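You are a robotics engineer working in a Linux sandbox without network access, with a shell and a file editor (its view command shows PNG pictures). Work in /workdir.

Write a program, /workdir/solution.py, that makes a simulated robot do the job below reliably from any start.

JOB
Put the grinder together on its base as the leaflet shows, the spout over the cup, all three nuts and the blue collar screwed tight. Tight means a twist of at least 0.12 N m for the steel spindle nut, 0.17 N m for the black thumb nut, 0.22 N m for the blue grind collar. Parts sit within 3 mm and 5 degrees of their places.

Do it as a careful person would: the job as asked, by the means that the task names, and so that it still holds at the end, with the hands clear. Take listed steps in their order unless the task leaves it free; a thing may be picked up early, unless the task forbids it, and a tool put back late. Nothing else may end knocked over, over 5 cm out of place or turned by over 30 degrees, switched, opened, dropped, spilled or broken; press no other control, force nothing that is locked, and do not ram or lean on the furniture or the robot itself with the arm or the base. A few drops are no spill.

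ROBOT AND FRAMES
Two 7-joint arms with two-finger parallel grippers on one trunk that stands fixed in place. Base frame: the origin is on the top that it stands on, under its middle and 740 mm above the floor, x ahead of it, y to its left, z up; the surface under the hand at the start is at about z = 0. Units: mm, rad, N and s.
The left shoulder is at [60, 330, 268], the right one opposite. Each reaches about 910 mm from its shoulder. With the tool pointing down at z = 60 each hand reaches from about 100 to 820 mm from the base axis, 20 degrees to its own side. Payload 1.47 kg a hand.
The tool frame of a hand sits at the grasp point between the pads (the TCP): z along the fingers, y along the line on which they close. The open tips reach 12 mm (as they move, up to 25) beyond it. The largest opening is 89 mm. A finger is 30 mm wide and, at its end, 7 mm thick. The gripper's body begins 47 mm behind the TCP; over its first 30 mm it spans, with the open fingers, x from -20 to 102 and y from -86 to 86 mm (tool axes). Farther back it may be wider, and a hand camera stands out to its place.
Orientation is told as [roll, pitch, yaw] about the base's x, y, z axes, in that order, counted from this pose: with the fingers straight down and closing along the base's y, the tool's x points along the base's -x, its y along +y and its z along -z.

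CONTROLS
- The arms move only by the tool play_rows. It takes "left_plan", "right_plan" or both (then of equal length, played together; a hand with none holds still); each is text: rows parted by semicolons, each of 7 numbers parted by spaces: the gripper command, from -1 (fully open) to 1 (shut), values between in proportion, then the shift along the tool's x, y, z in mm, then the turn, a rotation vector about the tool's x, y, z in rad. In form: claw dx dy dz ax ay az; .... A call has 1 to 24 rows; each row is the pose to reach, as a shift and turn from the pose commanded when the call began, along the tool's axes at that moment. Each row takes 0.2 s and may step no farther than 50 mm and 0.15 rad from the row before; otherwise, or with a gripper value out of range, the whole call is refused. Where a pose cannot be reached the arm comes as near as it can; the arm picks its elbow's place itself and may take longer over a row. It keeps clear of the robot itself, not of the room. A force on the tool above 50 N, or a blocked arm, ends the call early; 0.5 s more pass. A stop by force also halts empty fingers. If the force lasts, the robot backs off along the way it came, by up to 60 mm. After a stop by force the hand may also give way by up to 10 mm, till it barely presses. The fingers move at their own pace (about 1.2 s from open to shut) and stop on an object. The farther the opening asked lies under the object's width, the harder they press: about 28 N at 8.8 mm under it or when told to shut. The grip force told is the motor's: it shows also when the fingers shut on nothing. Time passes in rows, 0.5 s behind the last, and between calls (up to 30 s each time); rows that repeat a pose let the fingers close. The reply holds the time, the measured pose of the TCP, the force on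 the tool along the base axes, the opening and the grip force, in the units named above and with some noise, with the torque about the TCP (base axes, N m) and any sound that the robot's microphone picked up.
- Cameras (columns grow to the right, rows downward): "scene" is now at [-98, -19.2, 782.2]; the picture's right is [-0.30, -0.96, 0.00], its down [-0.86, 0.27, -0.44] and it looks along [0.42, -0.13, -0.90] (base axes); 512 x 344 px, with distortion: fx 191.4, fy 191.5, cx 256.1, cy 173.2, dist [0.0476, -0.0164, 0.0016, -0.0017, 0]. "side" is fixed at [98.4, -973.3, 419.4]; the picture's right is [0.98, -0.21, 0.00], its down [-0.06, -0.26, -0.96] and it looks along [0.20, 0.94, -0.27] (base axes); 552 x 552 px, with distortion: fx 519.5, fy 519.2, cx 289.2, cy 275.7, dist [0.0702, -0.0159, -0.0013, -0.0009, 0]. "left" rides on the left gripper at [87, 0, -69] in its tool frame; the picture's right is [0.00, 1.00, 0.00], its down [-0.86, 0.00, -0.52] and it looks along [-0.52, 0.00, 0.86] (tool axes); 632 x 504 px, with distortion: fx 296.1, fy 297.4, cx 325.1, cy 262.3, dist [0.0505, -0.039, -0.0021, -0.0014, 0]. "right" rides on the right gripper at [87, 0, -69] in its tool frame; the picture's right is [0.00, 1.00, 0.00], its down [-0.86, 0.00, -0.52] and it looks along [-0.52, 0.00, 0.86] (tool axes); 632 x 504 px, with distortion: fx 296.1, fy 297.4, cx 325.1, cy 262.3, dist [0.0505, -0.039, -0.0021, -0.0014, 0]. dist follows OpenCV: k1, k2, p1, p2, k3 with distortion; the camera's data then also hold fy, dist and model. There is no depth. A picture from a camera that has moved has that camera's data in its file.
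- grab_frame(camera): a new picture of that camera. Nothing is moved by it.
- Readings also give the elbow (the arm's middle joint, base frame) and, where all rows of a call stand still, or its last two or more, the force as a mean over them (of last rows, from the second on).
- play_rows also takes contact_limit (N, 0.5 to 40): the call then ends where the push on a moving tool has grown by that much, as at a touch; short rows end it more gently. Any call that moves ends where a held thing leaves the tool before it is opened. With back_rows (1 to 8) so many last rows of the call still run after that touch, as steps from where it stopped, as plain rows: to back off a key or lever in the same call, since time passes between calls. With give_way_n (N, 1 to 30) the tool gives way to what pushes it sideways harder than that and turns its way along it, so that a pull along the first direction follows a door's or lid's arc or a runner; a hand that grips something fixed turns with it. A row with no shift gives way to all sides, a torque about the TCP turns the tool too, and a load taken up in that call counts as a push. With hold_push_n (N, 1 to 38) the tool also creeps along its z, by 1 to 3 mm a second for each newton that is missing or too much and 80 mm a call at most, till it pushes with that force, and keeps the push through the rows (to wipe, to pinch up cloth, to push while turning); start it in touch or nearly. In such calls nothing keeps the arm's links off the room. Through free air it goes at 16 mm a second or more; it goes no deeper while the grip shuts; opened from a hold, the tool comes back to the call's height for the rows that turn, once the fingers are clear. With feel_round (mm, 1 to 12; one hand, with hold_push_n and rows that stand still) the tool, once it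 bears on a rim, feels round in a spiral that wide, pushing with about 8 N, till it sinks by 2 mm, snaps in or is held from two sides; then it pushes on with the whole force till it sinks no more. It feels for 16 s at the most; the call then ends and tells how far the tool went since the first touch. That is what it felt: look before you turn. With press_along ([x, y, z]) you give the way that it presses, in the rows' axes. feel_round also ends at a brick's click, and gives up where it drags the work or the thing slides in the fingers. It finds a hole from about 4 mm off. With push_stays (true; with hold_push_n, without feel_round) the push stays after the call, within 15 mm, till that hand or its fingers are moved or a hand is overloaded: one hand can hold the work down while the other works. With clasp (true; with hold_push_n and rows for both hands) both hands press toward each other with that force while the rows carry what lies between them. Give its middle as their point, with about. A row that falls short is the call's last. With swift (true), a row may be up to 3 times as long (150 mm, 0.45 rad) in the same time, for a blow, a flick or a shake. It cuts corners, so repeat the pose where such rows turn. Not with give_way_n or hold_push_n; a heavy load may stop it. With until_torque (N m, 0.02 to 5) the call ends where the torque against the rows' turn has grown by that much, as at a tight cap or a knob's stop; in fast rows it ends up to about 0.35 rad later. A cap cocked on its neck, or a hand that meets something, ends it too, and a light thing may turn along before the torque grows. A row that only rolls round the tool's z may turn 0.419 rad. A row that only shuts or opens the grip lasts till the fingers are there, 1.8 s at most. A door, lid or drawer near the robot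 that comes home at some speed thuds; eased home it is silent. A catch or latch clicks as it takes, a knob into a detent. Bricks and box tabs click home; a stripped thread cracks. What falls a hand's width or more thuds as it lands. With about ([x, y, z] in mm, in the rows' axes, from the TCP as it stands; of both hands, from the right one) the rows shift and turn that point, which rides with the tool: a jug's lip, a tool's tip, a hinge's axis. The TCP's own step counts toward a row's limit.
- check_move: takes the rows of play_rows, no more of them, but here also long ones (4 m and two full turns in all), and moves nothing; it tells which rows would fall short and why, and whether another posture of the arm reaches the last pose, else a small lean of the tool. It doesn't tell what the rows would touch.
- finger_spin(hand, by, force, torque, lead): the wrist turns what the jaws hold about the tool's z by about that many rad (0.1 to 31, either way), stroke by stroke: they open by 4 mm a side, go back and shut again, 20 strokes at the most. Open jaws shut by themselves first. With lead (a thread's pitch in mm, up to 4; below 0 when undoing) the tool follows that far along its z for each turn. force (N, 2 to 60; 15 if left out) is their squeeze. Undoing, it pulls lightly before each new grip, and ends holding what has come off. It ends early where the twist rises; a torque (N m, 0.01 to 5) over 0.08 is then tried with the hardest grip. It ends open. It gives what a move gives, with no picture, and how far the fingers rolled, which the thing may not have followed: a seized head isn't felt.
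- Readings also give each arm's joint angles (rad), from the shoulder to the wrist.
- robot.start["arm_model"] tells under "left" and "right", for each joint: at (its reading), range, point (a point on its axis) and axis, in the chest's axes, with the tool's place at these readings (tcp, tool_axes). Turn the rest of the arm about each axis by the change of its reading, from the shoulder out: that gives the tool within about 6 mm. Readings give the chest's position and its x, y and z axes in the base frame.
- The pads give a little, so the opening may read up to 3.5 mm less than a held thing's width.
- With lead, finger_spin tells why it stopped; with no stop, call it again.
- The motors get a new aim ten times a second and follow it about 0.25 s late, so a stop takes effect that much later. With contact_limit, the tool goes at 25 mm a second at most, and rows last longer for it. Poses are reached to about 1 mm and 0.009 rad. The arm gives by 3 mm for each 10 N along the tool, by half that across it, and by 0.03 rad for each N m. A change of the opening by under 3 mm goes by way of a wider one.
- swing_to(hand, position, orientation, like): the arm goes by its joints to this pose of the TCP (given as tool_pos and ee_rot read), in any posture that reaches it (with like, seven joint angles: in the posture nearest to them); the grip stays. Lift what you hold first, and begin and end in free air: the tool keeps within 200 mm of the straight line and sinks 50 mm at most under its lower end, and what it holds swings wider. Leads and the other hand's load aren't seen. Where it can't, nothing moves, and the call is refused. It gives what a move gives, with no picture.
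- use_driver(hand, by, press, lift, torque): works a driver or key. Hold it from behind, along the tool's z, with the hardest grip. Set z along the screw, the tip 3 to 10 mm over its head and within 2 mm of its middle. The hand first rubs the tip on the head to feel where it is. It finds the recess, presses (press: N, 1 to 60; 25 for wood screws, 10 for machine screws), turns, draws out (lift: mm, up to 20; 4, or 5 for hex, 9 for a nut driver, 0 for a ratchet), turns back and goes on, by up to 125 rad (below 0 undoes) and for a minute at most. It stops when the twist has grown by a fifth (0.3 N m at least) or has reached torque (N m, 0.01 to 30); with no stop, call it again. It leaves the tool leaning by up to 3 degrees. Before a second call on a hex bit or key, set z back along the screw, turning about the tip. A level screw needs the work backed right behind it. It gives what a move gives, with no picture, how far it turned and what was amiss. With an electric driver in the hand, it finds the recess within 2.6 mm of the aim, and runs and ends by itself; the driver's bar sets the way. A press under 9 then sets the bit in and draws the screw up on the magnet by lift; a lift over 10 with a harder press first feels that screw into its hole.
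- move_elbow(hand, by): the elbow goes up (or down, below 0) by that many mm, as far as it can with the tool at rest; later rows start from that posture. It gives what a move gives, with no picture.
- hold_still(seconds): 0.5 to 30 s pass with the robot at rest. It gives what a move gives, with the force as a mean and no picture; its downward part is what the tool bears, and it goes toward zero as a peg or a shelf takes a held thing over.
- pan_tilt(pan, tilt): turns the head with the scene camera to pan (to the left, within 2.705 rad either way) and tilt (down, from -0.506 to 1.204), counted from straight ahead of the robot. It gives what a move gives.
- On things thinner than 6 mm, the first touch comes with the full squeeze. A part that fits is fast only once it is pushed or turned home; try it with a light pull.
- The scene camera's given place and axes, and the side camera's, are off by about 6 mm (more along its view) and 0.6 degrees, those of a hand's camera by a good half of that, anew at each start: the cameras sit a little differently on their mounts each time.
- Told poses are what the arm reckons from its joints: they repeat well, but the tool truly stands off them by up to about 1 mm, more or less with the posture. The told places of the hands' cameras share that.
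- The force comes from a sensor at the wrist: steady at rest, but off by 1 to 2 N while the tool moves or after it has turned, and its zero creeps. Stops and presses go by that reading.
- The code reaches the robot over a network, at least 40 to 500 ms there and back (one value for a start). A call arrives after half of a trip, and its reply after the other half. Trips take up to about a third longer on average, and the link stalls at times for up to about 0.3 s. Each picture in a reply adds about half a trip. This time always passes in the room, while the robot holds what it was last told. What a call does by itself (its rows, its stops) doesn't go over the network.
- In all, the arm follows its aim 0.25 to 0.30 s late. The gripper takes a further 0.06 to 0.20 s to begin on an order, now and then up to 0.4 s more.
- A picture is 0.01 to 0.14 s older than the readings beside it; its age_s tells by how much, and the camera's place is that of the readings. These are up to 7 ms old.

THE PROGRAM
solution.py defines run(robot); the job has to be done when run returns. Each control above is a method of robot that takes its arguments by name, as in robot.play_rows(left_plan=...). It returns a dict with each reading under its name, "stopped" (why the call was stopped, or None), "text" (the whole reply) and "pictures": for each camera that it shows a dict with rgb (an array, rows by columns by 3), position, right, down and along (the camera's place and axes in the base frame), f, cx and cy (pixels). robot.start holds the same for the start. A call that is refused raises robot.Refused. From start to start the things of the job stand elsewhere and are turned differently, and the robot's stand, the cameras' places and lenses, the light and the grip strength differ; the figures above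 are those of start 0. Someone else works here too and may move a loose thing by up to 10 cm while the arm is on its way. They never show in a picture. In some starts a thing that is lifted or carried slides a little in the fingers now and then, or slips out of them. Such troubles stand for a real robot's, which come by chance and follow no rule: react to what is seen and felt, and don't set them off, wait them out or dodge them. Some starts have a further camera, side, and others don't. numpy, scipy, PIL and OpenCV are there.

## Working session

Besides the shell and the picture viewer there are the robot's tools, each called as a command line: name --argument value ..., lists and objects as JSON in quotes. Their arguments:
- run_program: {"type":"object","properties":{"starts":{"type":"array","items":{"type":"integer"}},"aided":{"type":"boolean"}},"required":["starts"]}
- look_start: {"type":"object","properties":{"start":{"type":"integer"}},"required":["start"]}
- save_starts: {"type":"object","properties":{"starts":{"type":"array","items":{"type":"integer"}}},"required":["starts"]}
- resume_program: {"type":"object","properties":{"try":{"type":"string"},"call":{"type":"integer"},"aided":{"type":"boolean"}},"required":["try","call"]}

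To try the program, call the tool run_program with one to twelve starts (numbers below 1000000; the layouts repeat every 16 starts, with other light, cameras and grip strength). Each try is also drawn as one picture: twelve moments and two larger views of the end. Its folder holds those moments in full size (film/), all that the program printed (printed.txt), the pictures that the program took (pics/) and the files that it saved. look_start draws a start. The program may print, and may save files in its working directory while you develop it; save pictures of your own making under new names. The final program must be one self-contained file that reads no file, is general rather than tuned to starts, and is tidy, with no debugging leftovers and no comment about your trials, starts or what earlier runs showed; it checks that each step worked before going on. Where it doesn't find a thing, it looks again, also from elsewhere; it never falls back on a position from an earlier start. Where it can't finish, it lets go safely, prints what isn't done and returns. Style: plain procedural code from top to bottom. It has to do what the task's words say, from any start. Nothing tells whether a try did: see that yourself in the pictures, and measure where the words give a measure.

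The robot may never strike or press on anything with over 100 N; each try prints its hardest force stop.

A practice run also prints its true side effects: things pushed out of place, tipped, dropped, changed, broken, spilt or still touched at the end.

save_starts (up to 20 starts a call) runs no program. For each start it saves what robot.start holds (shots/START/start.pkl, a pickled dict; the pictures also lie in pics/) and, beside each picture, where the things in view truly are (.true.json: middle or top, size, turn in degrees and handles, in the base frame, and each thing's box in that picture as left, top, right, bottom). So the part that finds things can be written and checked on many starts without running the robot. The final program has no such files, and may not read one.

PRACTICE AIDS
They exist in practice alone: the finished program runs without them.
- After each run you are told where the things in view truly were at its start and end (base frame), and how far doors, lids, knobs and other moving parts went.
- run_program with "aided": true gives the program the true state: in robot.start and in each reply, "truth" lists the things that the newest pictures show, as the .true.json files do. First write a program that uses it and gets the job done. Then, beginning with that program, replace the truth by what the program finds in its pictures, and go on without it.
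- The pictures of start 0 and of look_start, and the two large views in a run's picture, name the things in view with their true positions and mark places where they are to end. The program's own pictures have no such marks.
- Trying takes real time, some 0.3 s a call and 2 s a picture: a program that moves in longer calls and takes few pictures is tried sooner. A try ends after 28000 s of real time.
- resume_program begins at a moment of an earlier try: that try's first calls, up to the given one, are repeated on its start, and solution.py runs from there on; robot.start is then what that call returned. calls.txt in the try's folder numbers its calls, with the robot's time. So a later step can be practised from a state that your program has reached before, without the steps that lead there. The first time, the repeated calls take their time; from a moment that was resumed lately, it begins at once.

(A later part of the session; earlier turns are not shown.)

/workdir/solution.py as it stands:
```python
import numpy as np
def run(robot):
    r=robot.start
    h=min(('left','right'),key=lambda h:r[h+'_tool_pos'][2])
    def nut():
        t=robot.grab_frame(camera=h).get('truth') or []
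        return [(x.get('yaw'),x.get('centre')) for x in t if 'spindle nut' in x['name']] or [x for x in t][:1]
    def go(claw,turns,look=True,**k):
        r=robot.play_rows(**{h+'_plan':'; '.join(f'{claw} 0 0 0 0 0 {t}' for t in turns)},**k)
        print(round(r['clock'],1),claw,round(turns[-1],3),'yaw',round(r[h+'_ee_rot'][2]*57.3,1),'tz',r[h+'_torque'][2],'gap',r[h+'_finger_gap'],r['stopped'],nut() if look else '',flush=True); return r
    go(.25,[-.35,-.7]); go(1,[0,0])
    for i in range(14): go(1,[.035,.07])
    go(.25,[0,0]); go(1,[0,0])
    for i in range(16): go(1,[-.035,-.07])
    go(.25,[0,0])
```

```bash
cd /workdir && cat src/3_find.py src/4_room.py
```

```text
# ---------------------------------------------------------------- finding

def sight_base(pic, centre, reach):
    """The likeliest place of the navy box, with the black tray in front of it, and how well it shows."""
    cells = grid(centre, reach, 3.0)
    framed = in_frame(pic, project(pic, with_z(cells, BOX_TOP)))
    near = np.linalg.norm(cells - centre, axis=-1) < 300
    table = np.percentile(plan_view(pic, cells, 0)[framed & near], 65, axis=0)
    navy = framed
    for z in (15, BOX_TOP):
        colour = plan_view(pic, cells, z) / table
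        blueness = (colour[..., 2] - colour[..., 0]) / (colour.sum(-1) + 0.3)
        navy = np.minimum(navy, np.clip(blueness / 0.07, 0, 1) * (colour[..., 1] < 0.75))
    window = grid((0, 0), 120, 3.0)
    best = (-1,)
    for yaw in np.arange(0, np.pi, 0.04):
        outside = (abs(window @ unit(yaw + np.array([0, np.pi / 2])).T) - BOX_HALF).max(-1)
        inside, border = outside < 0, (outside > 0) & (outside < 18)
        score = cv2.filter2D(np.float32(navy), -1, np.float32(inside / inside.sum() - border / border.sum()))
        score *= cells[..., 0] > 130
        best = max(best, (score.max(), yaw, *cells.reshape(-1, 2)[score.argmax()]))
    score, yaw, *xy = best
    tray = with_z(grid((-CUP_OFFSET - 8, 0), 20, 5.0), 10)
    return score, min((upright(xy, 0, yaw - half) for half in (0, np.pi)),
                      key=lambda pose: np.median(sample(pic, project(pic, to_world(pose, tray)))))


def ring_evidence(pic, cells, kinds):
    """For each kind, how well the picture's edges form its rings about each cell of a grid."""
    cell = cells[0, 1, 0] - cells[0, 0, 0]
    view = cv2.GaussianBlur(plan_view(pic, cells, 0), (0, 0), 0.7)
    dx, dy = (cv2.Sobel(view, -1, *order, scale=1 / 8) for order in ((1, 0), (0, 1)))
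    xx, yy, xy = (cv2.GaussianBlur((a * b).sum(-1), (0, 0), 0.6) for a, b in ((dx, dx), (dy, dy), (dx, dy)))
    weight = in_frame(pic, project(pic, with_z(cells, 0)), True) / (xx + yy + (0.25 * pic['grain']) ** 2)
    field = np.float32((xx - yy) * weight), np.float32(2 * xy * weight)
    nadir = (pic['eye'][:2] - cells[0, 0]) / cell
    evidence = {}
    for kind in kinds:
        evidence[kind] = 0
        for radius, z in RINGS[kind]:
            swell = pic['eye'][2] / (pic['eye'][2] - z)
            x, y = np.moveaxis(grid((0, 0), radius * swell + 2 * cell, cell), -1, 0)
            band = np.exp(-((np.hypot(x, y) - radius * swell) / (0.7 * cell)) ** 2)
            twice = 2 * np.arctan2(y, x)
            score = sum(cv2.filter2D(part, -1, np.float32(band * wave(twice) / band.sum()), borderType=cv2.BORDER_CONSTANT)
                        for part, wave in zip(field, (np.cos, np.sin)))
            score = cv2.warpAffine(score, np.c_[swell * np.eye(2), (1 - swell) * nadir], score.shape[::-1],
                                   flags=cv2.INTER_LINEAR | cv2.WARP_INVERSE_MAP)
            evidence[kind] += score / len(RINGS[kind])
    return evidence


def tint(pic, kind, xy):
    """The colour of a part's top against the table round it: brightness, redness and blueness, as logarithms."""
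    radius, z = RINGS[kind][0]
    widest = max(RINGS[kind])[0]
    face = sample(pic, project(pic, with_z(xy + (radius - 2) * AROUND, z)))
    table = sample(pic, project(pic, with_z(xy + np.concatenate([(widest + gap) * AROUND for gap in (15, 30, 45)]), 0)))
    table = table[np.argsort(table.min(-1))[len(table) // 2:-len(table) // 6]]
    red, green, blue = np.log((np.median(face, 0) + 8) / (np.median(table, 0) + 8))
    return np.array([green, red - green, blue - green])


def colour_match(pic, kind, xy):
    *expected, spread = TINT[kind]
    hue_spread = 0.06 + 0.2 * np.hypot(*expected[1:])
    return np.exp(-0.25 * np.sum(((tint(pic, kind, xy) - expected) / (spread, hue_spread, hue_spread)) ** 2))


def housing_yaw(pic, xy):
    """The turn that puts the dark spout and the two wing holes where the picture shows them."""
    def brightness(points, z):
        return np.log(sample(pic, project(pic, with_z(xy + points, z)))[..., 1].clip(0) + 8)

    yaws = np.arange(0, 2 * np.pi, 0.03)
    spout = np.array([-along * unit(yaws) + across * unit(yaws + np.pi / 2)
                      for along in (45, 55, 65) for across in (-6, 0, 6)])
    score = -brightness(spout, 22).mean(0)
    for side in (-1, 1):
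        holes = side * STUD_OFFSET * unit(yaws + np.pi / 2)
        score += 0.5 * (brightness(holes + 8 * AROUND[::6, None], 6).min(0) - brightness(holes[None], 6)[0]).clip(0)
    return wrap(yaws[score.argmax()])


def sight_parts(pic, kinds, centre, reach):
    """Everything about the centre that may be a part of these kinds, as (merit, kind, pose)."""
    cells = grid(centre, reach, max(1.0, pic['eye'][2] / 280))
    sightings = []
    for kind, evidence in ring_evidence(pic, cells, kinds).items():
        peaks = (evidence == maximum_filter(evidence, 15)) & (evidence > 0.2)
        for strength, xy in sorted(zip(evidence[peaks], cells[peaks]), key=lambda peak: -peak[0])[:15]:
            match = colour_match(pic, kind, xy)
            if strength * match < 0.15:
                continue
            winged = kind == 'housing'
            pose, quality = fit_part([pic], kind, upright(xy, 0, housing_yaw(pic, xy) if winged else 0),
                                     [2, 2, 0, 0, 0, 0.05 * winged])
            sightings.append((np.sqrt(strength * quality) * match, kind, pose))
    return sightings


# ---------------------------------------------------------------- room
# Obstacles are upright cylinders: rows of x, y, radius and top. A stance of a
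# hand is x, y, z of the TCP, the bearing of its camera, and its tilt that way.

def radius_of(kind):
    return max(OUTLINE[kind])[0]


def height_of(kind):
    return max(z for _, z in OUTLINE[kind])


def cylinders_at(pose, cylinders):
    cylinders = np.array(cylinders, float)
    return np.c_[to_world(pose, with_z(cylinders[:, :2], 0))[:, :2], cylinders[:, 2:]]


def part_cylinders(kind, pose):
    cylinders = [(0, 0, radius_of(kind), pose[2] + height_of(kind))]
    if kind == 'housing':
        cylinders += [(0, y, 16, pose[2] + 12) for y in (-68, -44, 44, 68)]
        cylinders += [(x, 0, 13, pose[2] + 22) for x in (-63, -42)]
    return cylinders_at(pose, cylinders)


def grinder_cylinders():
    box = [(x, y, 12, BOX_TOP) for x in np.linspace(-39, 39, 5) for y in np.linspace(-74, 74, 9)]
    box += [(-CUP_OFFSET, 0, 42, 14), (0, 0, 5, 143), (0, STUD_OFFSET, 4, 98), (0, -STUD_OFFSET, 4, 98)]
    fitted = [part_cylinders(kind, upright(seat, z)) for kind, seat, z in job['fitted']]
    return cylinders_at(job['base'], np.concatenate([box, *fitted]))


def robot_cylinders():
    feet = [(*shoulder, radius, top) for shoulder in SHOULDER.values() for radius, top in ((63, 15), (46, 300))]
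    return np.array([*feet, (0, 0, 30, 500)])


def clearance(points, cylinders):
    points = points.reshape(-1, 1, 3)
    beside = np.linalg.norm(points[..., :2] - cylinders[:, :2], axis=-1) - cylinders[:, 2]
    return np.maximum(beside, points[..., 2] - cylinders[:, 3]).min()


def behind_base(points):
    return to_local(job['base'], points)[..., 0]


def leaflet_height(points):
    """The leaflet leans back behind the base: its height under these points, below zero in front of it."""
    return np.minimum(1.5 * (behind_base(points) - 190), 270)


def near_wall(points):
    return behind_base(points).max() > 395


def tool_axes(stance):
    cos, sin = unit(stance[3])
    return np.array([[cos, sin, 0], [sin, -cos, 0], [0, 0, -1]]) @ turn([0, stance[4], 0])


def tip_length(gap):
    """How far the fingertips reach beyond the TCP at this opening."""
    return np.sqrt(55 ** 2 - (gap / 2 - 9) ** 2) - 30


def hand_points(stance, gap):
    """Points on the fingers, the gripper's body, the camera and the wrist."""
    tip = tip_length(gap)
    fingers = [(x, side * (gap / 2 + out), z) for x in (-15, 0, 15) for side in (-1, 1)
               for out, z in ((0, tip), (7, tip), (14, tip - 20), (27, tip - 46), (42, -47))]
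    camera = [(x, y, -47) for x in (40, 60, 80, 102) for y in (-22, 0, 22)]
    wrist = [with_z(AROUND[::4] * half, z) for half, z in (((38, 55), -77), ((48, 48), -170))]
    return np.concatenate([fingers, camera, *wrist]) @ tool_axes(stance).T + stance[:3]


def headroom(hand, stance):
    """The lowest TCP height at which the hand and its load pass well over everything there."""
    points = hand_points(stance, job['opening'][hand])
    if job['load'] and job['load']['hand'] == hand:
        reach = 80 if job['load']['kind'] == 'housing' else radius_of(job['load']['kind'])
        foot = stance[:3] + tool_axes(stance) @ job['load']['foot']
        points = np.concatenate([points, [foot], foot + with_z(reach * AROUND[::3], 0)])
    cylinders = grinder_cylinders()
    near = np.linalg.norm(points[:, None, :2] - cylinders[:, :2], axis=-1) < cylinders[:, 2] + 20
    under = np.maximum((near * cylinders[:, 3]).max(-1), leaflet_height(points)).clip(height_of('hopper'))
    return stance[2] + (under + 14 - points[:, 2]).max()


def loose_parts():
    """Give each part that is still loose the best sighting that overlaps no better one."""
    wanted, parts, taken = list(job['loose']), [], np.array([(0, 0, 0, 0)])
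    for _, kind, pose in sorted(job['sightings'], key=lambda sighting: -sighting[0]):
        if kind in wanted:
            own = part_cylinders(kind, pose)
            gaps = np.linalg.norm(own[:, None, :2] - taken[:, :2], axis=-1) - own[:, None, 2] - taken[:, 2]
            if gaps.min() > -5:
                wanted.remove(kind)
                parts.append((kind, pose))
                taken = np.concatenate([taken, own])
    return parts


def obstacles(but_at):
    """Everything on the table except the part at this place."""
    parts = [part_cylinders(kind, pose) for kind, pose in loose_parts() if np.linalg.norm(pose[:2] - but_at) > 15]
    return np.concatenate([grinder_cylinders(), robot_cylinders(), *parts])


# ---------------------------------------------------------------- moving

def command(control, **arguments):
    reply = getattr(job['robot'], control)(**arguments)
    open('replies.txt', 'a').write(f"\n>>> {control} {str(arguments)[:1800]}\n{reply['text']}\n")  # dev
    if 'clock' in reply:
        job['readings'] = reply
    if reply.get('stopped'): note('  stop', control, reply['stopped'][:150])  # dev
    if 'sound' in reply['text'] or 'microphone' in reply['text']: note('  SOUND', [l for l in reply['text'].split('\n') if 'sound' in l or 'micro' in l])  # dev
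    return reply


def reading(hand, name):
    return np.array(job['readings'][f'{hand}_{name}'], float)


def tool_now(hand):
    axes = Rotation.from_euler('xyz', reading(hand, 'ee_rot')).as_matrix() * (-1, 1, -1)
    return reading(hand, 'tool_pos'), axes


def stance_now(hand):
    position, axes = tool_now(hand)
    return np.array([*position, heading(axes[:, 1]) + np.pi / 2, np.arcsin(axes[2, 0])])


def plan_text(hand, moves):
    claw = np.clip(1 - 2 * job['opening'][hand] / OPEN, -1, 1)
    return {f'{hand}_plan': '; '.join(' '.join(f'{value:.4f}' for value in (claw, *move)) for move in moves)}


def moves_to(hand, stances):
    position, axes = tool_now(hand)
    return [(*(stance[:3] - position) @ axes, *Rotation.from_matrix(axes.T @ tool_axes(stance)).as_rotvec())
            for stance in stances]


def play(hand, moves, **guards):
    return command('play_rows', **plan_text(hand, moves), **guards)['stopped']


def stay(hand, **guards):
    return play(hand, np.zeros((2, 6)), **guards)


def set_fingers(hand, gap):
    job['opening'][hand] = gap
    stay(hand)


def follow(hand, stances, step=42, **guards):
    """Go through the stances in straight lines. Returns why the hand stopped early, if it did."""
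    corners = np.array([stance_now(hand), *stances])
    corners[:, 3] = np.unwrap(corners[:, 3])
    path = []
    for start, end in zip(corners, corners[1:]):
        rows = max(np.linalg.norm((end - start)[:3]) / step, np.linalg.norm((end - start)[3:]) / 0.13)
        path += list(np.linspace(start, end, int(rows) + 2)[1:])
    for piece in np.array_split(path + path[-1:], len(path) // 22 + 1):
        stopped = play(hand, moves_to(hand, piece), **guards)
        if stopped:
            return stopped
    return None


def lower(hand, stance, limit=4):
    """Go gently down to the stance, or till something is touched."""
    follow(hand, [stance], step=6, contact_limit=limit)


def at_height(stance, z):
    return np.array([stance[0], stance[1], z, stance[3], stance[4]])


def bearing(hand, xy):
    return heading(xy[:2] - SHOULDER[hand])


def reach_to(hand, xy):
    return np.linalg.norm(xy[:2] - SHOULDER[hand])


def route(hand, goal):
    """Stances from here to the goal: round the shoulder, the way that the wrist can roll, and over everything."""
    ends = np.array([[bearing(hand, end), reach_to(hand, end), end[2], wrap(end[3] - bearing(hand, end)), end[4]]
                     for end in (stance_now(hand), goal)])
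    roll = -INWARD[hand] * reading(hand, 'joint angles')[6]
    ends[0, 3] = roll + wrap(ends[0, 3] - roll)
    sweep, stretch, _, twist, lean = ends[1] - ends[0]
    count = int(max(np.hypot(sweep * ends[:, 1].max(), stretch) / 36, np.hypot(sweep + twist, lean) / 0.125)) + 2
    path = np.array([(*SHOULDER[hand] + reach * unit(angle), z, angle + roll, tilt)
                     for angle, reach, z, roll, tilt in np.linspace(*ends, count)])
    needed = np.maximum(maximum_filter([headroom(hand, stance) for stance in path], 3), path[:, 2])
    path[:, 2] = np.minimum(np.maximum.accumulate(needed), np.maximum.accumulate(needed[::-1])[::-1])
    if path[0, 2] < ends[0, 2] + 3:
        path = path[1:]
    return [*path, goal] if path[-1, 2] > goal[2] + 1 else [*path[:-1], goal]


def in_reach(hand, stances):
    stances = stances[:-3][::len(stances) // 20 + 1] + stances[-3:]
    try:
        text = command('check_move', **plan_text(hand, moves_to(hand, stances)))['text']
    except job['robot'].Refused:
        return False
    if 'fall short' in text: note('  check', stances[-1], text[:200])  # dev
    return 'fall short' not in text


def travel(hand, goal):
    """Returns whether the hand came to the goal."""
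    stopped = follow(hand, route(hand, goal))
    miss = stance_now(hand) - goal
    if np.linalg.norm(miss[:3]) > 3: note('  travel miss', hand, goal, miss, reading(hand, 'joint angles'))  # dev
    return not stopped and np.linalg.norm(miss[:3]) < 6 and abs(wrap(miss[3])) < 0.1


def swing(hand, stance):
    """Go by the joints to a stance in free air, ending with the elbow up. Returns whether that was possible."""
    reach = reach_to(hand, stance)
    like = [INWARD[hand] * bearing(hand, stance), np.interp(reach, (150, 370, 700), (-0.8, -0.25, 1.0)), 0,
            np.interp(reach, (150, 370, 700), (2.9, 2.4, 0.9)), 0, 1,
            -INWARD[hand] * wrap(stance[3] - bearing(hand, stance))]
    orientation = Rotation.from_matrix(tool_axes(stance) * (-1, 1, -1)).as_euler('xyz')
    try:
        return not command('swing_to', hand=hand, position=stance[:3].tolist(), orientation=orientation.tolist(),
                           like=[float(angle) for angle in like])['stopped']
    except job['robot'].Refused:
        note('  swing refused', hand, stance)  # dev
        return False


def straighten(hand):
    """Bring an elbow that has wandered back to the top."""
    if abs(reading(hand, 'joint angles')[[2, 4]]).max() > 0.4:
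        stance = stance_now(hand)
        stance[2] = max(stance[2], headroom(hand, stance) + 50)
        before = reading(hand, 'joint angles')  # dev
        follow(hand, [stance])
        swing(hand, stance)
        note('  straighten', before, reading(hand, 'joint angles'))  # dev


def high_stance(hand, inward, reach, tilt=0.0):
    angle = INWARD[hand] * inward
    return np.array([*SHOULDER[hand] + reach * unit(angle), HIGH, angle, tilt])


def clear_of_wall(hand, inward, reach):
    """Whether the hand can swing out to this bearing without coming near the wall."""
    return not any(near_wall(hand_points(high_stance(hand, angle, reach), OPEN)) for angle in np.linspace(1, inward, 9))


def parking(hand):
    inward = next((angle for angle in np.arange(-0.7, 1, 0.2) if clear_of_wall(hand, angle, 260)), 1)
    return high_stance(hand, inward, 260)


def park(hand):
    goal = parking(hand)
    if np.linalg.norm((stance_now(hand) - goal)[:3]) > 20:
        job['opening'][hand] = OPEN
        if not (travel(hand, goal) or travel(hand, goal)):
            raise RuntimeError(f'the {hand} arm cannot be moved out of the way')
        straighten(hand)


def take_turn(hand):
    park('left' if hand == 'right' else 'right')
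    straighten(hand)
```

```bash
cd /workdir && cat src/5_job.py src/9_dev.py build.py
```

```text
# ---------------------------------------------------------------- looking

def picture(hand, tag=''):
    """A hand camera's picture, its place tied to the TCP's reading so that both share the arm's errors."""
    raw = command('grab_frame', camera=hand)['pictures'][hand]
    keep(tag, hand, raw)  # dev
    pic = develop(raw)
    pic['eye'] = reading(hand, 'tool_pos') - pic['axes'] @ TCP_IN_CAMERA
    return remount(pic, job['mount'][hand])


def look_stance(hand, xy, yaw, z):
    """A stance, at least this high, from which the camera looks steeply down on a place."""
    place = xy - LOOK_BACK * unit(yaw)
    place = SHOULDER[hand] + max(reach_to(hand, place), 205) * unit(bearing(hand, place))
    stance = np.array([*place, z, yaw, 0])
    return at_height(stance, max(z, headroom(hand, stance)))


def find_base_roughly():
    pic = develop(job['robot'].start['pictures']['scene'])
    for pan, tilt in ((0, 1.1), (0.6, 1.0), (-0.6, 1.0), (0, 0.7), (None, None)):
        score, pose = sight_base(pic, np.array([375, 0]), 600)
        note('scene base', score, pose)  # dev
        if score > 0.45:
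            return pose
        if pan is not None:
            command('pan_tilt', pan=pan, tilt=tilt)
            pic = develop(command('grab_frame', camera='scene')['pictures']['scene'])
    raise RuntimeError('the base was not found')


def fit_base(pic, spans=(4, 3, 2, 1.5, 1.5)):
    """Update the base's pose from a picture. Returns whether its outline showed there."""
    pose, quality = fit([pic], box_edges, job['base'], [3, 3, 0, 0, 0, 0.03], spans)
    note('  base', (pose - job['base'])[[0, 1, 5]] * (1, 1, 57.3), round(quality, 2))  # dev
    if quality > 0.5:
        job['base'] = pose
    return quality > 0.5


def find_base(hand):
    """Look for the base from high above the place where it was last seen."""
    for aside in (0, 1.2, -1.2):
        xy = job['base'][:2]
        travel(hand, look_stance(hand, xy, bearing(hand, xy) + aside, HIGH))
        pic = picture(hand, 'findbase')
        score, pose = sight_base(pic, xy, 240)
        note('  sight base', score, pose)  # dev
        if score > 0.3:
            before = job['base']
            job['base'] = upright(pose, 0, before[5] + wrap(2 * (pose[5] - before[5])) / 2)
            if fit_base(pic, (8, 5, 3, 2, 2)) or score > 0.55:
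                return
            job['base'] = before
    raise RuntimeError('the base is not to be seen')


def calibrate(hand):
    """Find how the camera sits on its mount from two pairs of opposite views of the bare base."""
    pics = []
    for quarter, (back, z) in enumerate(2 * [(LOOK_BACK, 215), (10, 185)]):
        yaw = bearing(hand, job['base']) + (quarter - 1.5) * np.pi / 2
        travel(hand, np.array([*job['base'][:2] - back * unit(yaw), z, yaw, 0]))
        pics.append(picture(hand, 'cal'))
    slack = [5, 5, 0, 0, 0, 0.05, 3, 3, 3, 0.01, 0.01, 0.01]
    rough = [fit(pics, box_edges, np.r_[job['base'], shift, np.zeros(3)], slack, (20, 14, 10, 7, 5, 3))[0]
             for shift in (np.zeros(3), *4 * np.eye(3), *-4 * np.eye(3))]
    numbers, quality = best(fit(pics, bare_base_edges, start, slack, (4, 3, 2, 1.5, 1.5)) for start in rough)
    note('calibrated', hand, numbers * np.r_[1, 1, 1, 1, 1, 57.3, 1, 1, 1, 1e3, 1e3, 1e3], quality)  # dev
    if quality > 0.55:
        job['base'], job['mount'][hand] = numbers[:6], numbers[6:]
    return quality > 0.55


def take_stock(pic, centre, reach):
    """Add what a picture shows about a place to the sightings; older ones in plain view count for less."""
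    fixed = np.concatenate([grinder_cylinders(), robot_cylinders()])

    def in_view(kind, pose):
        radius, z = RINGS[kind][0]
        ray = np.linspace(with_z(pose[:2], z), pic['eye'], 50)
        return (abs(pose[:2] - centre).max() < reach - radius and clearance(np.r_[ray, [pose[:3]]], fixed) > 0
                and in_frame(pic, project(pic, with_z(pose[:2] + radius * AROUND, z)), True).all())

    job['sightings'] = [(merit * (0.8 if in_view(kind, pose) else 1), kind, pose)
                        for merit, kind, pose in job['sightings']]
    fresh = [(merit * (0.7 if behind_base(pose[:3]) > 200 else 1), kind, pose)
             for merit, kind, pose in sight_parts(pic, dict.fromkeys(job['loose']), centre, reach)
             if merit > 0.6 * sure_merit(kind) and in_view(kind, pose) and behind_base(pose[:3]) < 320]
    job['sightings'] += fresh
    return fresh


def sure_merit(kind):
    """A sighting this good is no chance likeness. The clear hopper never shows well."""
    return 0.24 if kind == 'hopper' else 0.4


def forget(xy, within):
    job['sightings'] = [(merit, kind, pose) for merit, kind, pose in job['sightings']
                        if np.linalg.norm(pose[:2] - xy) > within]


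def look_round(hand, stance):
    job['opening'][hand] = OPEN
    travel(hand, stance)
    pic = picture(hand, 'survey')
    take_stock(pic, pic['eye'][:2] + 0.4 * pic['eye'][2] * pic['axes'][:2, 2], 440)


def views(hand, listed):
    """The listed survey views, drawn in or left out where they would come near the leaflet or the wall."""
    stances = []
    for inward, reach, tilt in listed:
        while reach > 250 and behind_base(high_stance(hand, inward, reach + CAMERA_OUT)[:3]) > 270:
            reach -= 20
        if clear_of_wall(hand, inward, reach):
            stances.append(high_stance(hand, inward, reach, tilt))
    return stances


def places_of(kind):
    return [pose for name, pose in loose_parts() if name == kind]


def whereabouts(kind, near):
    """Where a loose part is believed to be. Without a sighting of it, the table is searched."""
    looks = [(hand, stance) for hand in sorted(SHOULDER, key=lambda hand: reach_to(hand, near))
             for stance in sorted(views(hand, SURVEY + MORE_VIEWS), key=lambda view: np.linalg.norm(view[:2] - near))]
    while not places_of(kind):
        if not looks:
            raise RuntimeError(f'the {kind} was not found')
        hand, stance = looks.pop(0)
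        take_turn(hand)
        look_round(hand, stance)
    return min(places_of(kind), key=lambda pose: np.linalg.norm(pose[:2] - near))


# ---------------------------------------------------------------- picking up

def grip_stance(kind, pose, yaw, tilt):
    """The stance that puts the pads on a part. A tilted hand takes it near the fingertips' lower corner."""
    width, height = GRIP[kind]
    stance = np.array([*pose[:2], max(height, 2 + 6 * abs(np.sin(tilt))), yaw, tilt])
    stance[:3] -= tool_axes(stance) @ (-9 * np.sign(tilt), 0, tip_length(width))
    return stance


def close_look(hand, kind, pose, grip):
    """A look from over the part, higher where the arm cannot come in over it, to keep it clear of the fingers."""
    stance = look_stance(hand, pose[:2], bearing(hand, pose) if grip[4] else grip[3], height_of(kind) + 85)
    aside = np.linalg.norm(stance[:2] + CAMERA_OUT * unit(stance[3]) - pose[:2]) + radius_of(kind)
    return at_height(stance, max(stance[2], height_of(kind) + 1.5 * aside - 60))


def choose_grip(hand, kind, pose):
    """The reachable grip with the most room round it. Near its own foot an arm has to tilt the hand."""
    around = obstacles(pose[:2])
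    out = bearing(hand, pose)
    liked = pose[5] if kind == 'housing' else out + 0.5 * wrap(job['base'][5] - out)
    options = []
    for tilt in (0, -0.15, -0.3, -0.45, 0.3, 0.5, 0.7, 0.9):
        for roll in np.arange(-3, 3.01, 0.2):
            grip = grip_stance(kind, pose, out + roll, tilt)
            points = hand_points(grip, GRIP[kind][0] + 16)
            wrist_out = (grip[:2] - 280 * tool_axes(grip)[:2, 2] - SHOULDER[hand]) @ unit(out)
            if wrist_out > 188 and points[:, 2].min() > 0 and not near_wall(points):
                leaflet = (points[:, 2] - leaflet_height(points)).min()
                merit = min(clearance(points, around), 14) + 0.2 * np.clip(leaflet, -50, 30)
                options.append((merit - 2 * abs(wrap(out + roll - liked)) - 12 * abs(tilt) - 8 * (tilt != 0), grip))
    options.sort(key=lambda option: -option[0])
    for _ in range(12):
        if options:
            grip = options[0][1]
            above = at_height(grip, headroom(hand, grip))
            if in_reach(hand, route(hand, close_look(hand, kind, pose, grip)) + [above, grip]):
                note('  grip', kind, hand, 'r', round(reach_to(hand, pose)), 'roll', round(wrap(grip[3] - out), 1), 'tilt', grip[4], 'room', round(clearance(hand_points(grip, GRIP[kind][0] + 16), around)))  # dev
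                return grip
            options = [(merit, other) for merit, other in options
                       if other[4] != grip[4] or abs(other[3] - grip[3]) > 0.5]
    return None


def approach(kind):
    """Bring a hand over a loose part and see it from close by. Returns the hand, the part's pose and a grip."""
    near = job['base'][:2]
    for _ in range(10):
        expected = whereabouts(kind, near)
        near = expected[:2]
        for hand in sorted(SHOULDER, key=lambda hand: reach_to(hand, expected)):
            take_turn(hand)
            job['opening'][hand] = GRIP[kind][0] + 16
            grip = choose_grip(hand, kind, expected)
            if grip is not None:
                break
        else:
            raise RuntimeError(f'the {kind} is out of reach')
        travel(hand, close_look(hand, kind, expected, grip))
        forget(near, 20)
        fresh = take_stock(picture(hand, 'close ' + kind), near, 150)
        note('  close', [(round(m, 2), k, (p[:2] - near).round(1).tolist()) for m, k, p in sorted(fresh, key=lambda s: -s[0]) if np.linalg.norm(p[:2] - near) < 30 or k == kind][:4])  # dev
        seen = [pose for merit, name, pose in fresh if name == kind and merit > 0.7 * sure_merit(kind)
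                and any(pose is place for place in places_of(kind))]
        if not seen:
            look_round(hand, look_stance(hand, near - 40 * unit(bearing(hand, near)), bearing(hand, near), HIGH))
            continue
        pose = min(seen, key=lambda place: np.linalg.norm(place[:2] - near))
        grip = grip_stance(kind, pose, *grip[3:])
        room = clearance(hand_points(grip, GRIP[kind][0] + 16), obstacles(pose[:2]))
        if np.linalg.norm(pose[:2] - near) < 8 and (room > 3 or job['crowded'] == kind):
            return hand, pose, grip
        near, job['crowded'] = pose[:2], kind
    raise RuntimeError(f'the {kind} could not be made out')


def load_pose():
    """Where the part in the fingers is, by the arm's readings."""
    load = job['load']
    position, axes = tool_now(load['hand'])
    foot = position + axes @ load['foot']
    return upright(foot, foot[2], stance_now(load['hand'])[3] + load['turned'])


def load_stance(xy, z, yaw, tilt=0.0):
    """The stance that puts the foot of the part in the fingers at this place."""
    stance = np.array([*xy, z, yaw, tilt])
    stance[:3] -= tool_axes(stance) @ job['load']['foot']
    return stance


def follow_slide(pic):
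    """Measure how far the held part has slid since it was gripped. Returns whether it is still held well."""
    load = job['load']
    kind, seen = load['kind'], load['seen']
    as_gripped = dict(pic, **load['camera'])
    pose, quality = best(fit_part([as_gripped], kind, seen - (0, 0, sunk, 0, 0, 0), [0.3, 0.3, 2, 0, 0, 0], (4, 3, 2, 1.5))
                         for sunk in (0, 3, 6))
    slid = (pose - seen)[:3] @ load['axes']
    note('  slid', slid, round(quality, 2), 'of', round(load['quality'], 2), reading(load['hand'], 'finger_gap'))  # dev
    if quality < 0.6 * load['quality'] or np.hypot(*slid[:2]) > 1.3 or slid[2] < -2:
        return False
    load['foot'] = load['gripped'] + slid
    return height_of(kind) - GRIP[kind][1] - slid[2] > 2.5


def holding(hand, kind):
    return abs(reading(hand, 'finger_gap') - GRIP[kind][0]) < 5


def grasp(hand, kind, pose, grip):
    """Come down on a part and shut the fingers. Returns whether it is in them."""
    width, height = GRIP[kind]
    travel(hand, at_height(grip, grip[2] + height_of(kind) - height + 10))
    for _ in range(2):
        if stance_now(hand)[2] > grip[2] + 2:
            lower(hand, grip)
    slack = [2, 2, 0, 0, 0, 0.05 * (kind == 'housing')]
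    seen, quality = fit_part([picture(hand, 'low ' + kind)], kind, pose, slack, (6, 4, 2, 2))
    position, axes = tool_now(hand)
    foot = (pose[:3] - position) @ axes
    note('  low', foot, 'dz', round(position[2] - grip[2], 1), 'shift', (seen - pose)[:3] @ axes, round(quality, 2))  # dev
    if position[2] > grip[2] + 2 or quality < 0.6 * sure_merit(kind) or np.linalg.norm((seen - pose)[:2]) > 4:
        return False
    set_fingers(hand, 0)
    if not holding(hand, kind):
        set_fingers(hand, width + 16)
        return False
    pic = picture(hand, 'shut ' + kind)
    position, axes = tool_now(hand)
    foot = (pose[:3] - position) @ axes * (1, 0, 1)
    seen, quality = fit_part([pic], kind, upright(position + axes @ foot, 0, pose[5]), slack, (4, 3, 2, 1.5))
    note('  shut', reading(hand, 'finger_gap'), foot, 'shift', (seen[:3] - position) @ axes - foot, round((seen[5] - pose[5]) * 57.3, 1), round(quality, 2))  # dev
    job['load'] = dict(hand=hand, kind=kind, tilt=grip[4], foot=foot, gripped=foot, turned=seen[5] - stance_now(hand)[3],
                       seen=seen, quality=quality, axes=axes, camera=dict(eye=pic['eye'], axes=pic['axes']))
    forget(pose[:2], radius_of(kind) + 10)
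    job['loose'].remove(kind)
    return True


def let_go(hand, kind):
    set_fingers(hand, GRIP[kind][0] + (5 if kind == 'guard' else 12))
    job['load'] = None


def set_down():
    """Stand the part in the fingers on a free piece of the table where it is easily taken again."""
    hand, kind = job['load']['hand'], job['load']['kind']
    now, around = stance_now(hand), obstacles(np.array([np.inf, np.inf]))
    rim = with_z((80 if kind == 'housing' else radius_of(kind) + 15) * AROUND[::3], 0)
    options = []
    for spot in to_world(job['base'], with_z(grid((-50, 0), 400, 25), 0)).reshape(-1, 3):
        reaches = [reach_to(arm, spot) for arm in SHOULDER]
        if -230 < behind_base(spot) < 130 and 240 < min(reaches) and reach_to(hand, spot) < 520 and spot[0] > 100:
            roll = wrap(now[3] - bearing(hand, now)) if job['load']['tilt'] else 0
            stance = load_stance(spot[:2], 0, bearing(hand, spot) + roll, job['load']['tilt'])
            points = np.concatenate([hand_points(stance, GRIP[kind][0] + 12), spot + rim, [spot]])
            room = min(clearance(points, around), (points[:, 2] - leaflet_height(points)).min())
            options.append((min(room, 18) - 0.03 * np.linalg.norm(spot[:2] - now[:2]), stance))
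    options.sort(key=lambda option: -option[0])
    stance = next((stance for _, stance in options[:12] if in_reach(hand, route(hand, stance))), options[0][1])
    travel(hand, at_height(stance, stance[2] + 20))
    for _ in range(2):
        if stance_now(hand)[2] > stance[2] + 2:
            lower(hand, at_height(stance, stance[2] - 1))
    note('  set down', load_pose(), reading(hand, 'finger_gap'))  # dev
    give_up_load()


def give_up_load():
    """Open the fingers and count the part as loose again, about where it was held."""
    hand, kind, pose = job['load']['hand'], job['load']['kind'], load_pose()
    let_go(hand, kind)
    job['loose'].append(kind)
    job['sightings'].append((1.0, kind, upright(pose, 0, pose[5])))


def pick_up(kind):
    for _ in range(6):
        hand, pose, grip = approach(kind)
        if grasp(hand, kind, pose, grip):
            if not grip[4]:
                return hand
            set_down()
    raise RuntimeError(f'the {kind} could not be picked up')


# ---------------------------------------------------------------- fitting on

def seat_xy(seat):
    return to_world(job['base'], (*seat, 0))[:2]


def work_yaw(kind):
    """The camera points to the back of the base, but away from the box where the cup goes in."""
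    return job['base'][5] + np.pi * (kind == 'cup')


def look_at_base(hand, kind, seat, tag):
    """A picture from above a seat in which the base has been measured, or None if the load was lost on the way."""
    for _ in range(3):
        travel(hand, look_stance(hand, seat_xy(seat), work_yaw(kind), 215))
        if job['load'] and not holding(hand, kind):
            return None
        pic = picture(hand, tag + kind)
        if fit_base(pic):
            return pic
        find_base(hand)
    raise RuntimeError('the base cannot be measured')


def fitted_offset(pic, kind, seat, z):
    """How far a picture shows a fitted part from its seat, and how clearly."""
    expected = upright(seat_xy(seat), z, job['base'][5])
    pose, quality = fit_part([pic], kind, expected, [1.5, 1.5, 0, 0, 0, 0.03 * (kind == 'housing')], (4, 3, 2, 1.5))
    return pose[:2] - expected[:2], quality


def insert(hand, xy, yaw, entry, rest):
    """Lower the held part onto its seat, feeling for the way in if it catches. Returns whether it rests there."""
    kind = job['load']['kind']
    travel(hand, load_stance(xy, entry + 6, yaw))
    if not (holding(hand, kind) and follow_slide(picture(hand, 'above ' + kind))):
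        return False
    for _ in range(3):
        if np.linalg.norm(load_pose()[:2] - xy) > 0.3:
            follow(hand, [load_stance(xy, entry + 3, yaw)])
    note('  above', load_pose()[:2] - xy, wrap(stance_now(hand)[3] - yaw) * 57.3)  # dev
    for attempt in range(4):
        if attempt == 2:
            stay(hand, hold_push_n=8, feel_round=4)
            xy = load_pose()[:2]
        else:
            lower(hand, load_stance(xy, rest - 1.5, yaw), 4 + attempt)
        note('  insert', attempt, load_pose()[:3] - (*xy, rest), reading(hand, 'force'))  # dev
        if load_pose()[2] > rest + 2 and holding(hand, kind):
            follow_slide(picture(hand, 'caught ' + kind))
        if load_pose()[2] < rest + 2 or not holding(hand, kind):
            return holding(hand, kind)
    return False


def twist_borne(hand, kind, limit):
    """Turn a nut slowly on, up to this twist, and measure the twist that it bears."""
    play(hand, [(0, 0, 0, 0, 0, -0.35 * row) for row in (1, 2)])
    set_fingers(hand, 0)
    stopped = play(hand, [(0, 0, 0, 0, 0, 0.03 * row) for row in range(1, 24)], until_torque=limit)
    command('hold_still', seconds=0.5)
    loaded = reading(hand, 'torque')[2]
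    yaw = stance_now(hand)[3]  # dev
    set_fingers(hand, GRIP[kind][0] + 10)
    note('  twist', loaded, reading(hand, 'torque')[2], 'rows', stopped and stopped[:18], 'foot', load_pose()[2])  # dev
    return reading(hand, 'torque')[2] - loaded if stopped else 0.0


def screw_home(hand, kind):
    pitch, home, wanted = THREAD[kind]
    angle_left = 2 * np.pi * ((load_pose()[2] - home) / pitch + 2)
    for _ in range(8):
        reply = command('finger_spin', hand=hand, by=float(np.clip(angle_left, 1, 31)), force=20,
                        torque=1.4 * wanted, lead=pitch)
        angle_left -= abs(reply.get('fingers rolled', 0))
        job['opening'][hand] = GRIP[kind][0] + 10
        note('  spin', reply.get('fingers rolled'), reply.get('strokes'), 'foot', load_pose()[:3], 'left', angle_left)  # dev
        if reply['stopped'] or angle_left < 1:
            twist = twist_borne(hand, kind, 1.35 * wanted)
            if twist > 1.15 * wanted:
                print(f'the {kind} bears a twist of {twist:.2f} N m')
                return
            if angle_left < -4:
                break
    raise RuntimeError(f'the {kind} does not come tight')


def bring_to_seat(kind, seat, entry, rest, host):
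    """Fetch a part and lower it onto its seat. Returns the hand that still holds it there."""
    for _ in range(6):
        hand = job['load']['hand'] if job['load'] else pick_up(kind)
        pic = look_at_base(hand, kind, (0, 0), 'over ')
        if pic is None:
            note('  LOST on the way', load_pose())  # dev
            give_up_load()
            continue
        if not follow_slide(pic):
            note('  SLID')  # dev
            set_down()
            continue
        xy = seat_xy(seat)
        if host:
            offset, quality = fitted_offset(pic, *next(part for part in job['fitted'] if part[0] == host))
            note('  host', offset, round(quality, 2))  # dev
            xy = xy + 0.8 * offset * (quality > 0.6 * sure_merit(host))
        yaw = job['base'][5] - job['load']['turned'] if kind == 'housing' else work_yaw(kind)
        if insert(hand, xy, yaw, entry, rest):
            return hand
    raise RuntimeError(f'the {kind} does not go onto its seat')


def fit_on(kind, seat, entry, rest, host):
    note('STEP', kind)  # dev
    hand = bring_to_seat(kind, seat, entry, rest, host)
    try:
        if kind in THREAD:
            screw_home(hand, kind)
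            rest = THREAD[kind][1]
    finally:
        let_go(hand, kind)
        job['fitted'].append((kind, seat, rest))
    offset, quality = fitted_offset(look_at_base(hand, kind, seat, 'placed '), kind, seat, rest)
    note('  placed', offset, round(quality, 2))  # dev
    if np.linalg.norm(offset) > 3 or quality < 0.5 * sure_merit(kind):
        note('  NOT SEEN ON SEAT')  # dev
        return  # dev
        raise RuntimeError(f'the {kind} is not seen on its seat')


# ---------------------------------------------------------------- the job

def get_ready():
    """Find the base, calibrate both hand cameras on it and survey the table."""
    job['base'] = find_base_roughly()
    if not swing('left', parking('left')):
        park('left')
    swing('right', high_stance('right', bearing('right', job['base']), 320))
    for hand in ('right', 'left'):
        take_turn(hand)
        for _ in range(3):
            find_base(hand)
            if calibrate(hand):
                break
        else:
            raise RuntimeError(f'the {hand} camera cannot be calibrated')
        for stance in views(hand, SURVEY):
            look_round(hand, stance)
    note('stock', [(kind, pose[:2].round().tolist(), round(next(m for m, k, p in job['sightings'] if p is pose), 2)) for kind, pose in loose_parts()])  # dev


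def withdraw():
    if job['load']:
        set_down()
    for hand in sorted(SHOULDER, key=lambda hand: np.linalg.norm(stance_now(hand)[:2] - job['base'][:2])):
        park(hand)


def run(robot):
    job.update(robot=robot, readings=robot.start, base=None, load=None, crowded=None, fitted=[], sightings=[],
               loose=[step[0] for step in STEPS], opening=dict.fromkeys(SHOULDER, OPEN),
               mount={hand: np.zeros(6) for hand in SHOULDER})
    done = 0
    try:
        get_ready()
        for step in STEPS[:LAST]:
            fit_on(*step)
            done += 1
        print('the grinder is put together')
    except (RuntimeError, robot.Refused) as trouble:
        print(f'stopped: {trouble}; not done:', ', '.join(step[0] for step in STEPS[done:]))
    try:
        if job['base'] is not None:
            withdraw()
    except (RuntimeError, robot.Refused) as trouble:
        print('the hands could not be withdrawn:', trouble)


import pickle, time
np.set_printoptions(precision=2, suppress=True, linewidth=250, legacy='1.25')
T0 = time.time()


def note(*words):
    print(f"[{job['readings']['clock']:.0f}]", *words, flush=True)


def keep(tag, hand, raw):
    job['shots'] = job.get('shots', 0) + 1
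    state = {k: v for k, v in job.items() if k not in ('robot', 'readings', 'sightings')}
    state['readings'] = {k: v for k, v in job['readings'].items() if k not in ('pictures', 'arm_model')}
    pickle.dump((tag, hand, dict(raw), state), open(f"s{job['shots']:03d}_{tag.replace(' ', '_')}.pkl", 'wb'))
import sys,re
src=''.join(open(f'/workdir/src/{f}.py').read() for f in('1_head','2_vision','3_find','4_room','5_job'))
if sys.argv[1]=='final':
    src=''.join(l for l in src.splitlines(True) if not l.rstrip().endswith('# dev')).replace('STEPS[:LAST]','STEPS')
    src=re.sub(r"picture\(hand, (?:'[a-z ]*'|tag)(?: \+ kind)?\)","picture(hand)",src).replace("def picture(hand, tag='')","def picture(hand)")
    src=re.sub(r", '(over|placed) '\)",")",src).replace("seat, tag):","seat):")
else: src+=open('/workdir/src/9_dev.py').read()+f'\nLAST = {sys.argv[1]}\n'
open('/workdir/solution.py','w').write(src); compile(src,'s','exec'); print(len(src.splitlines()),'lines')
```

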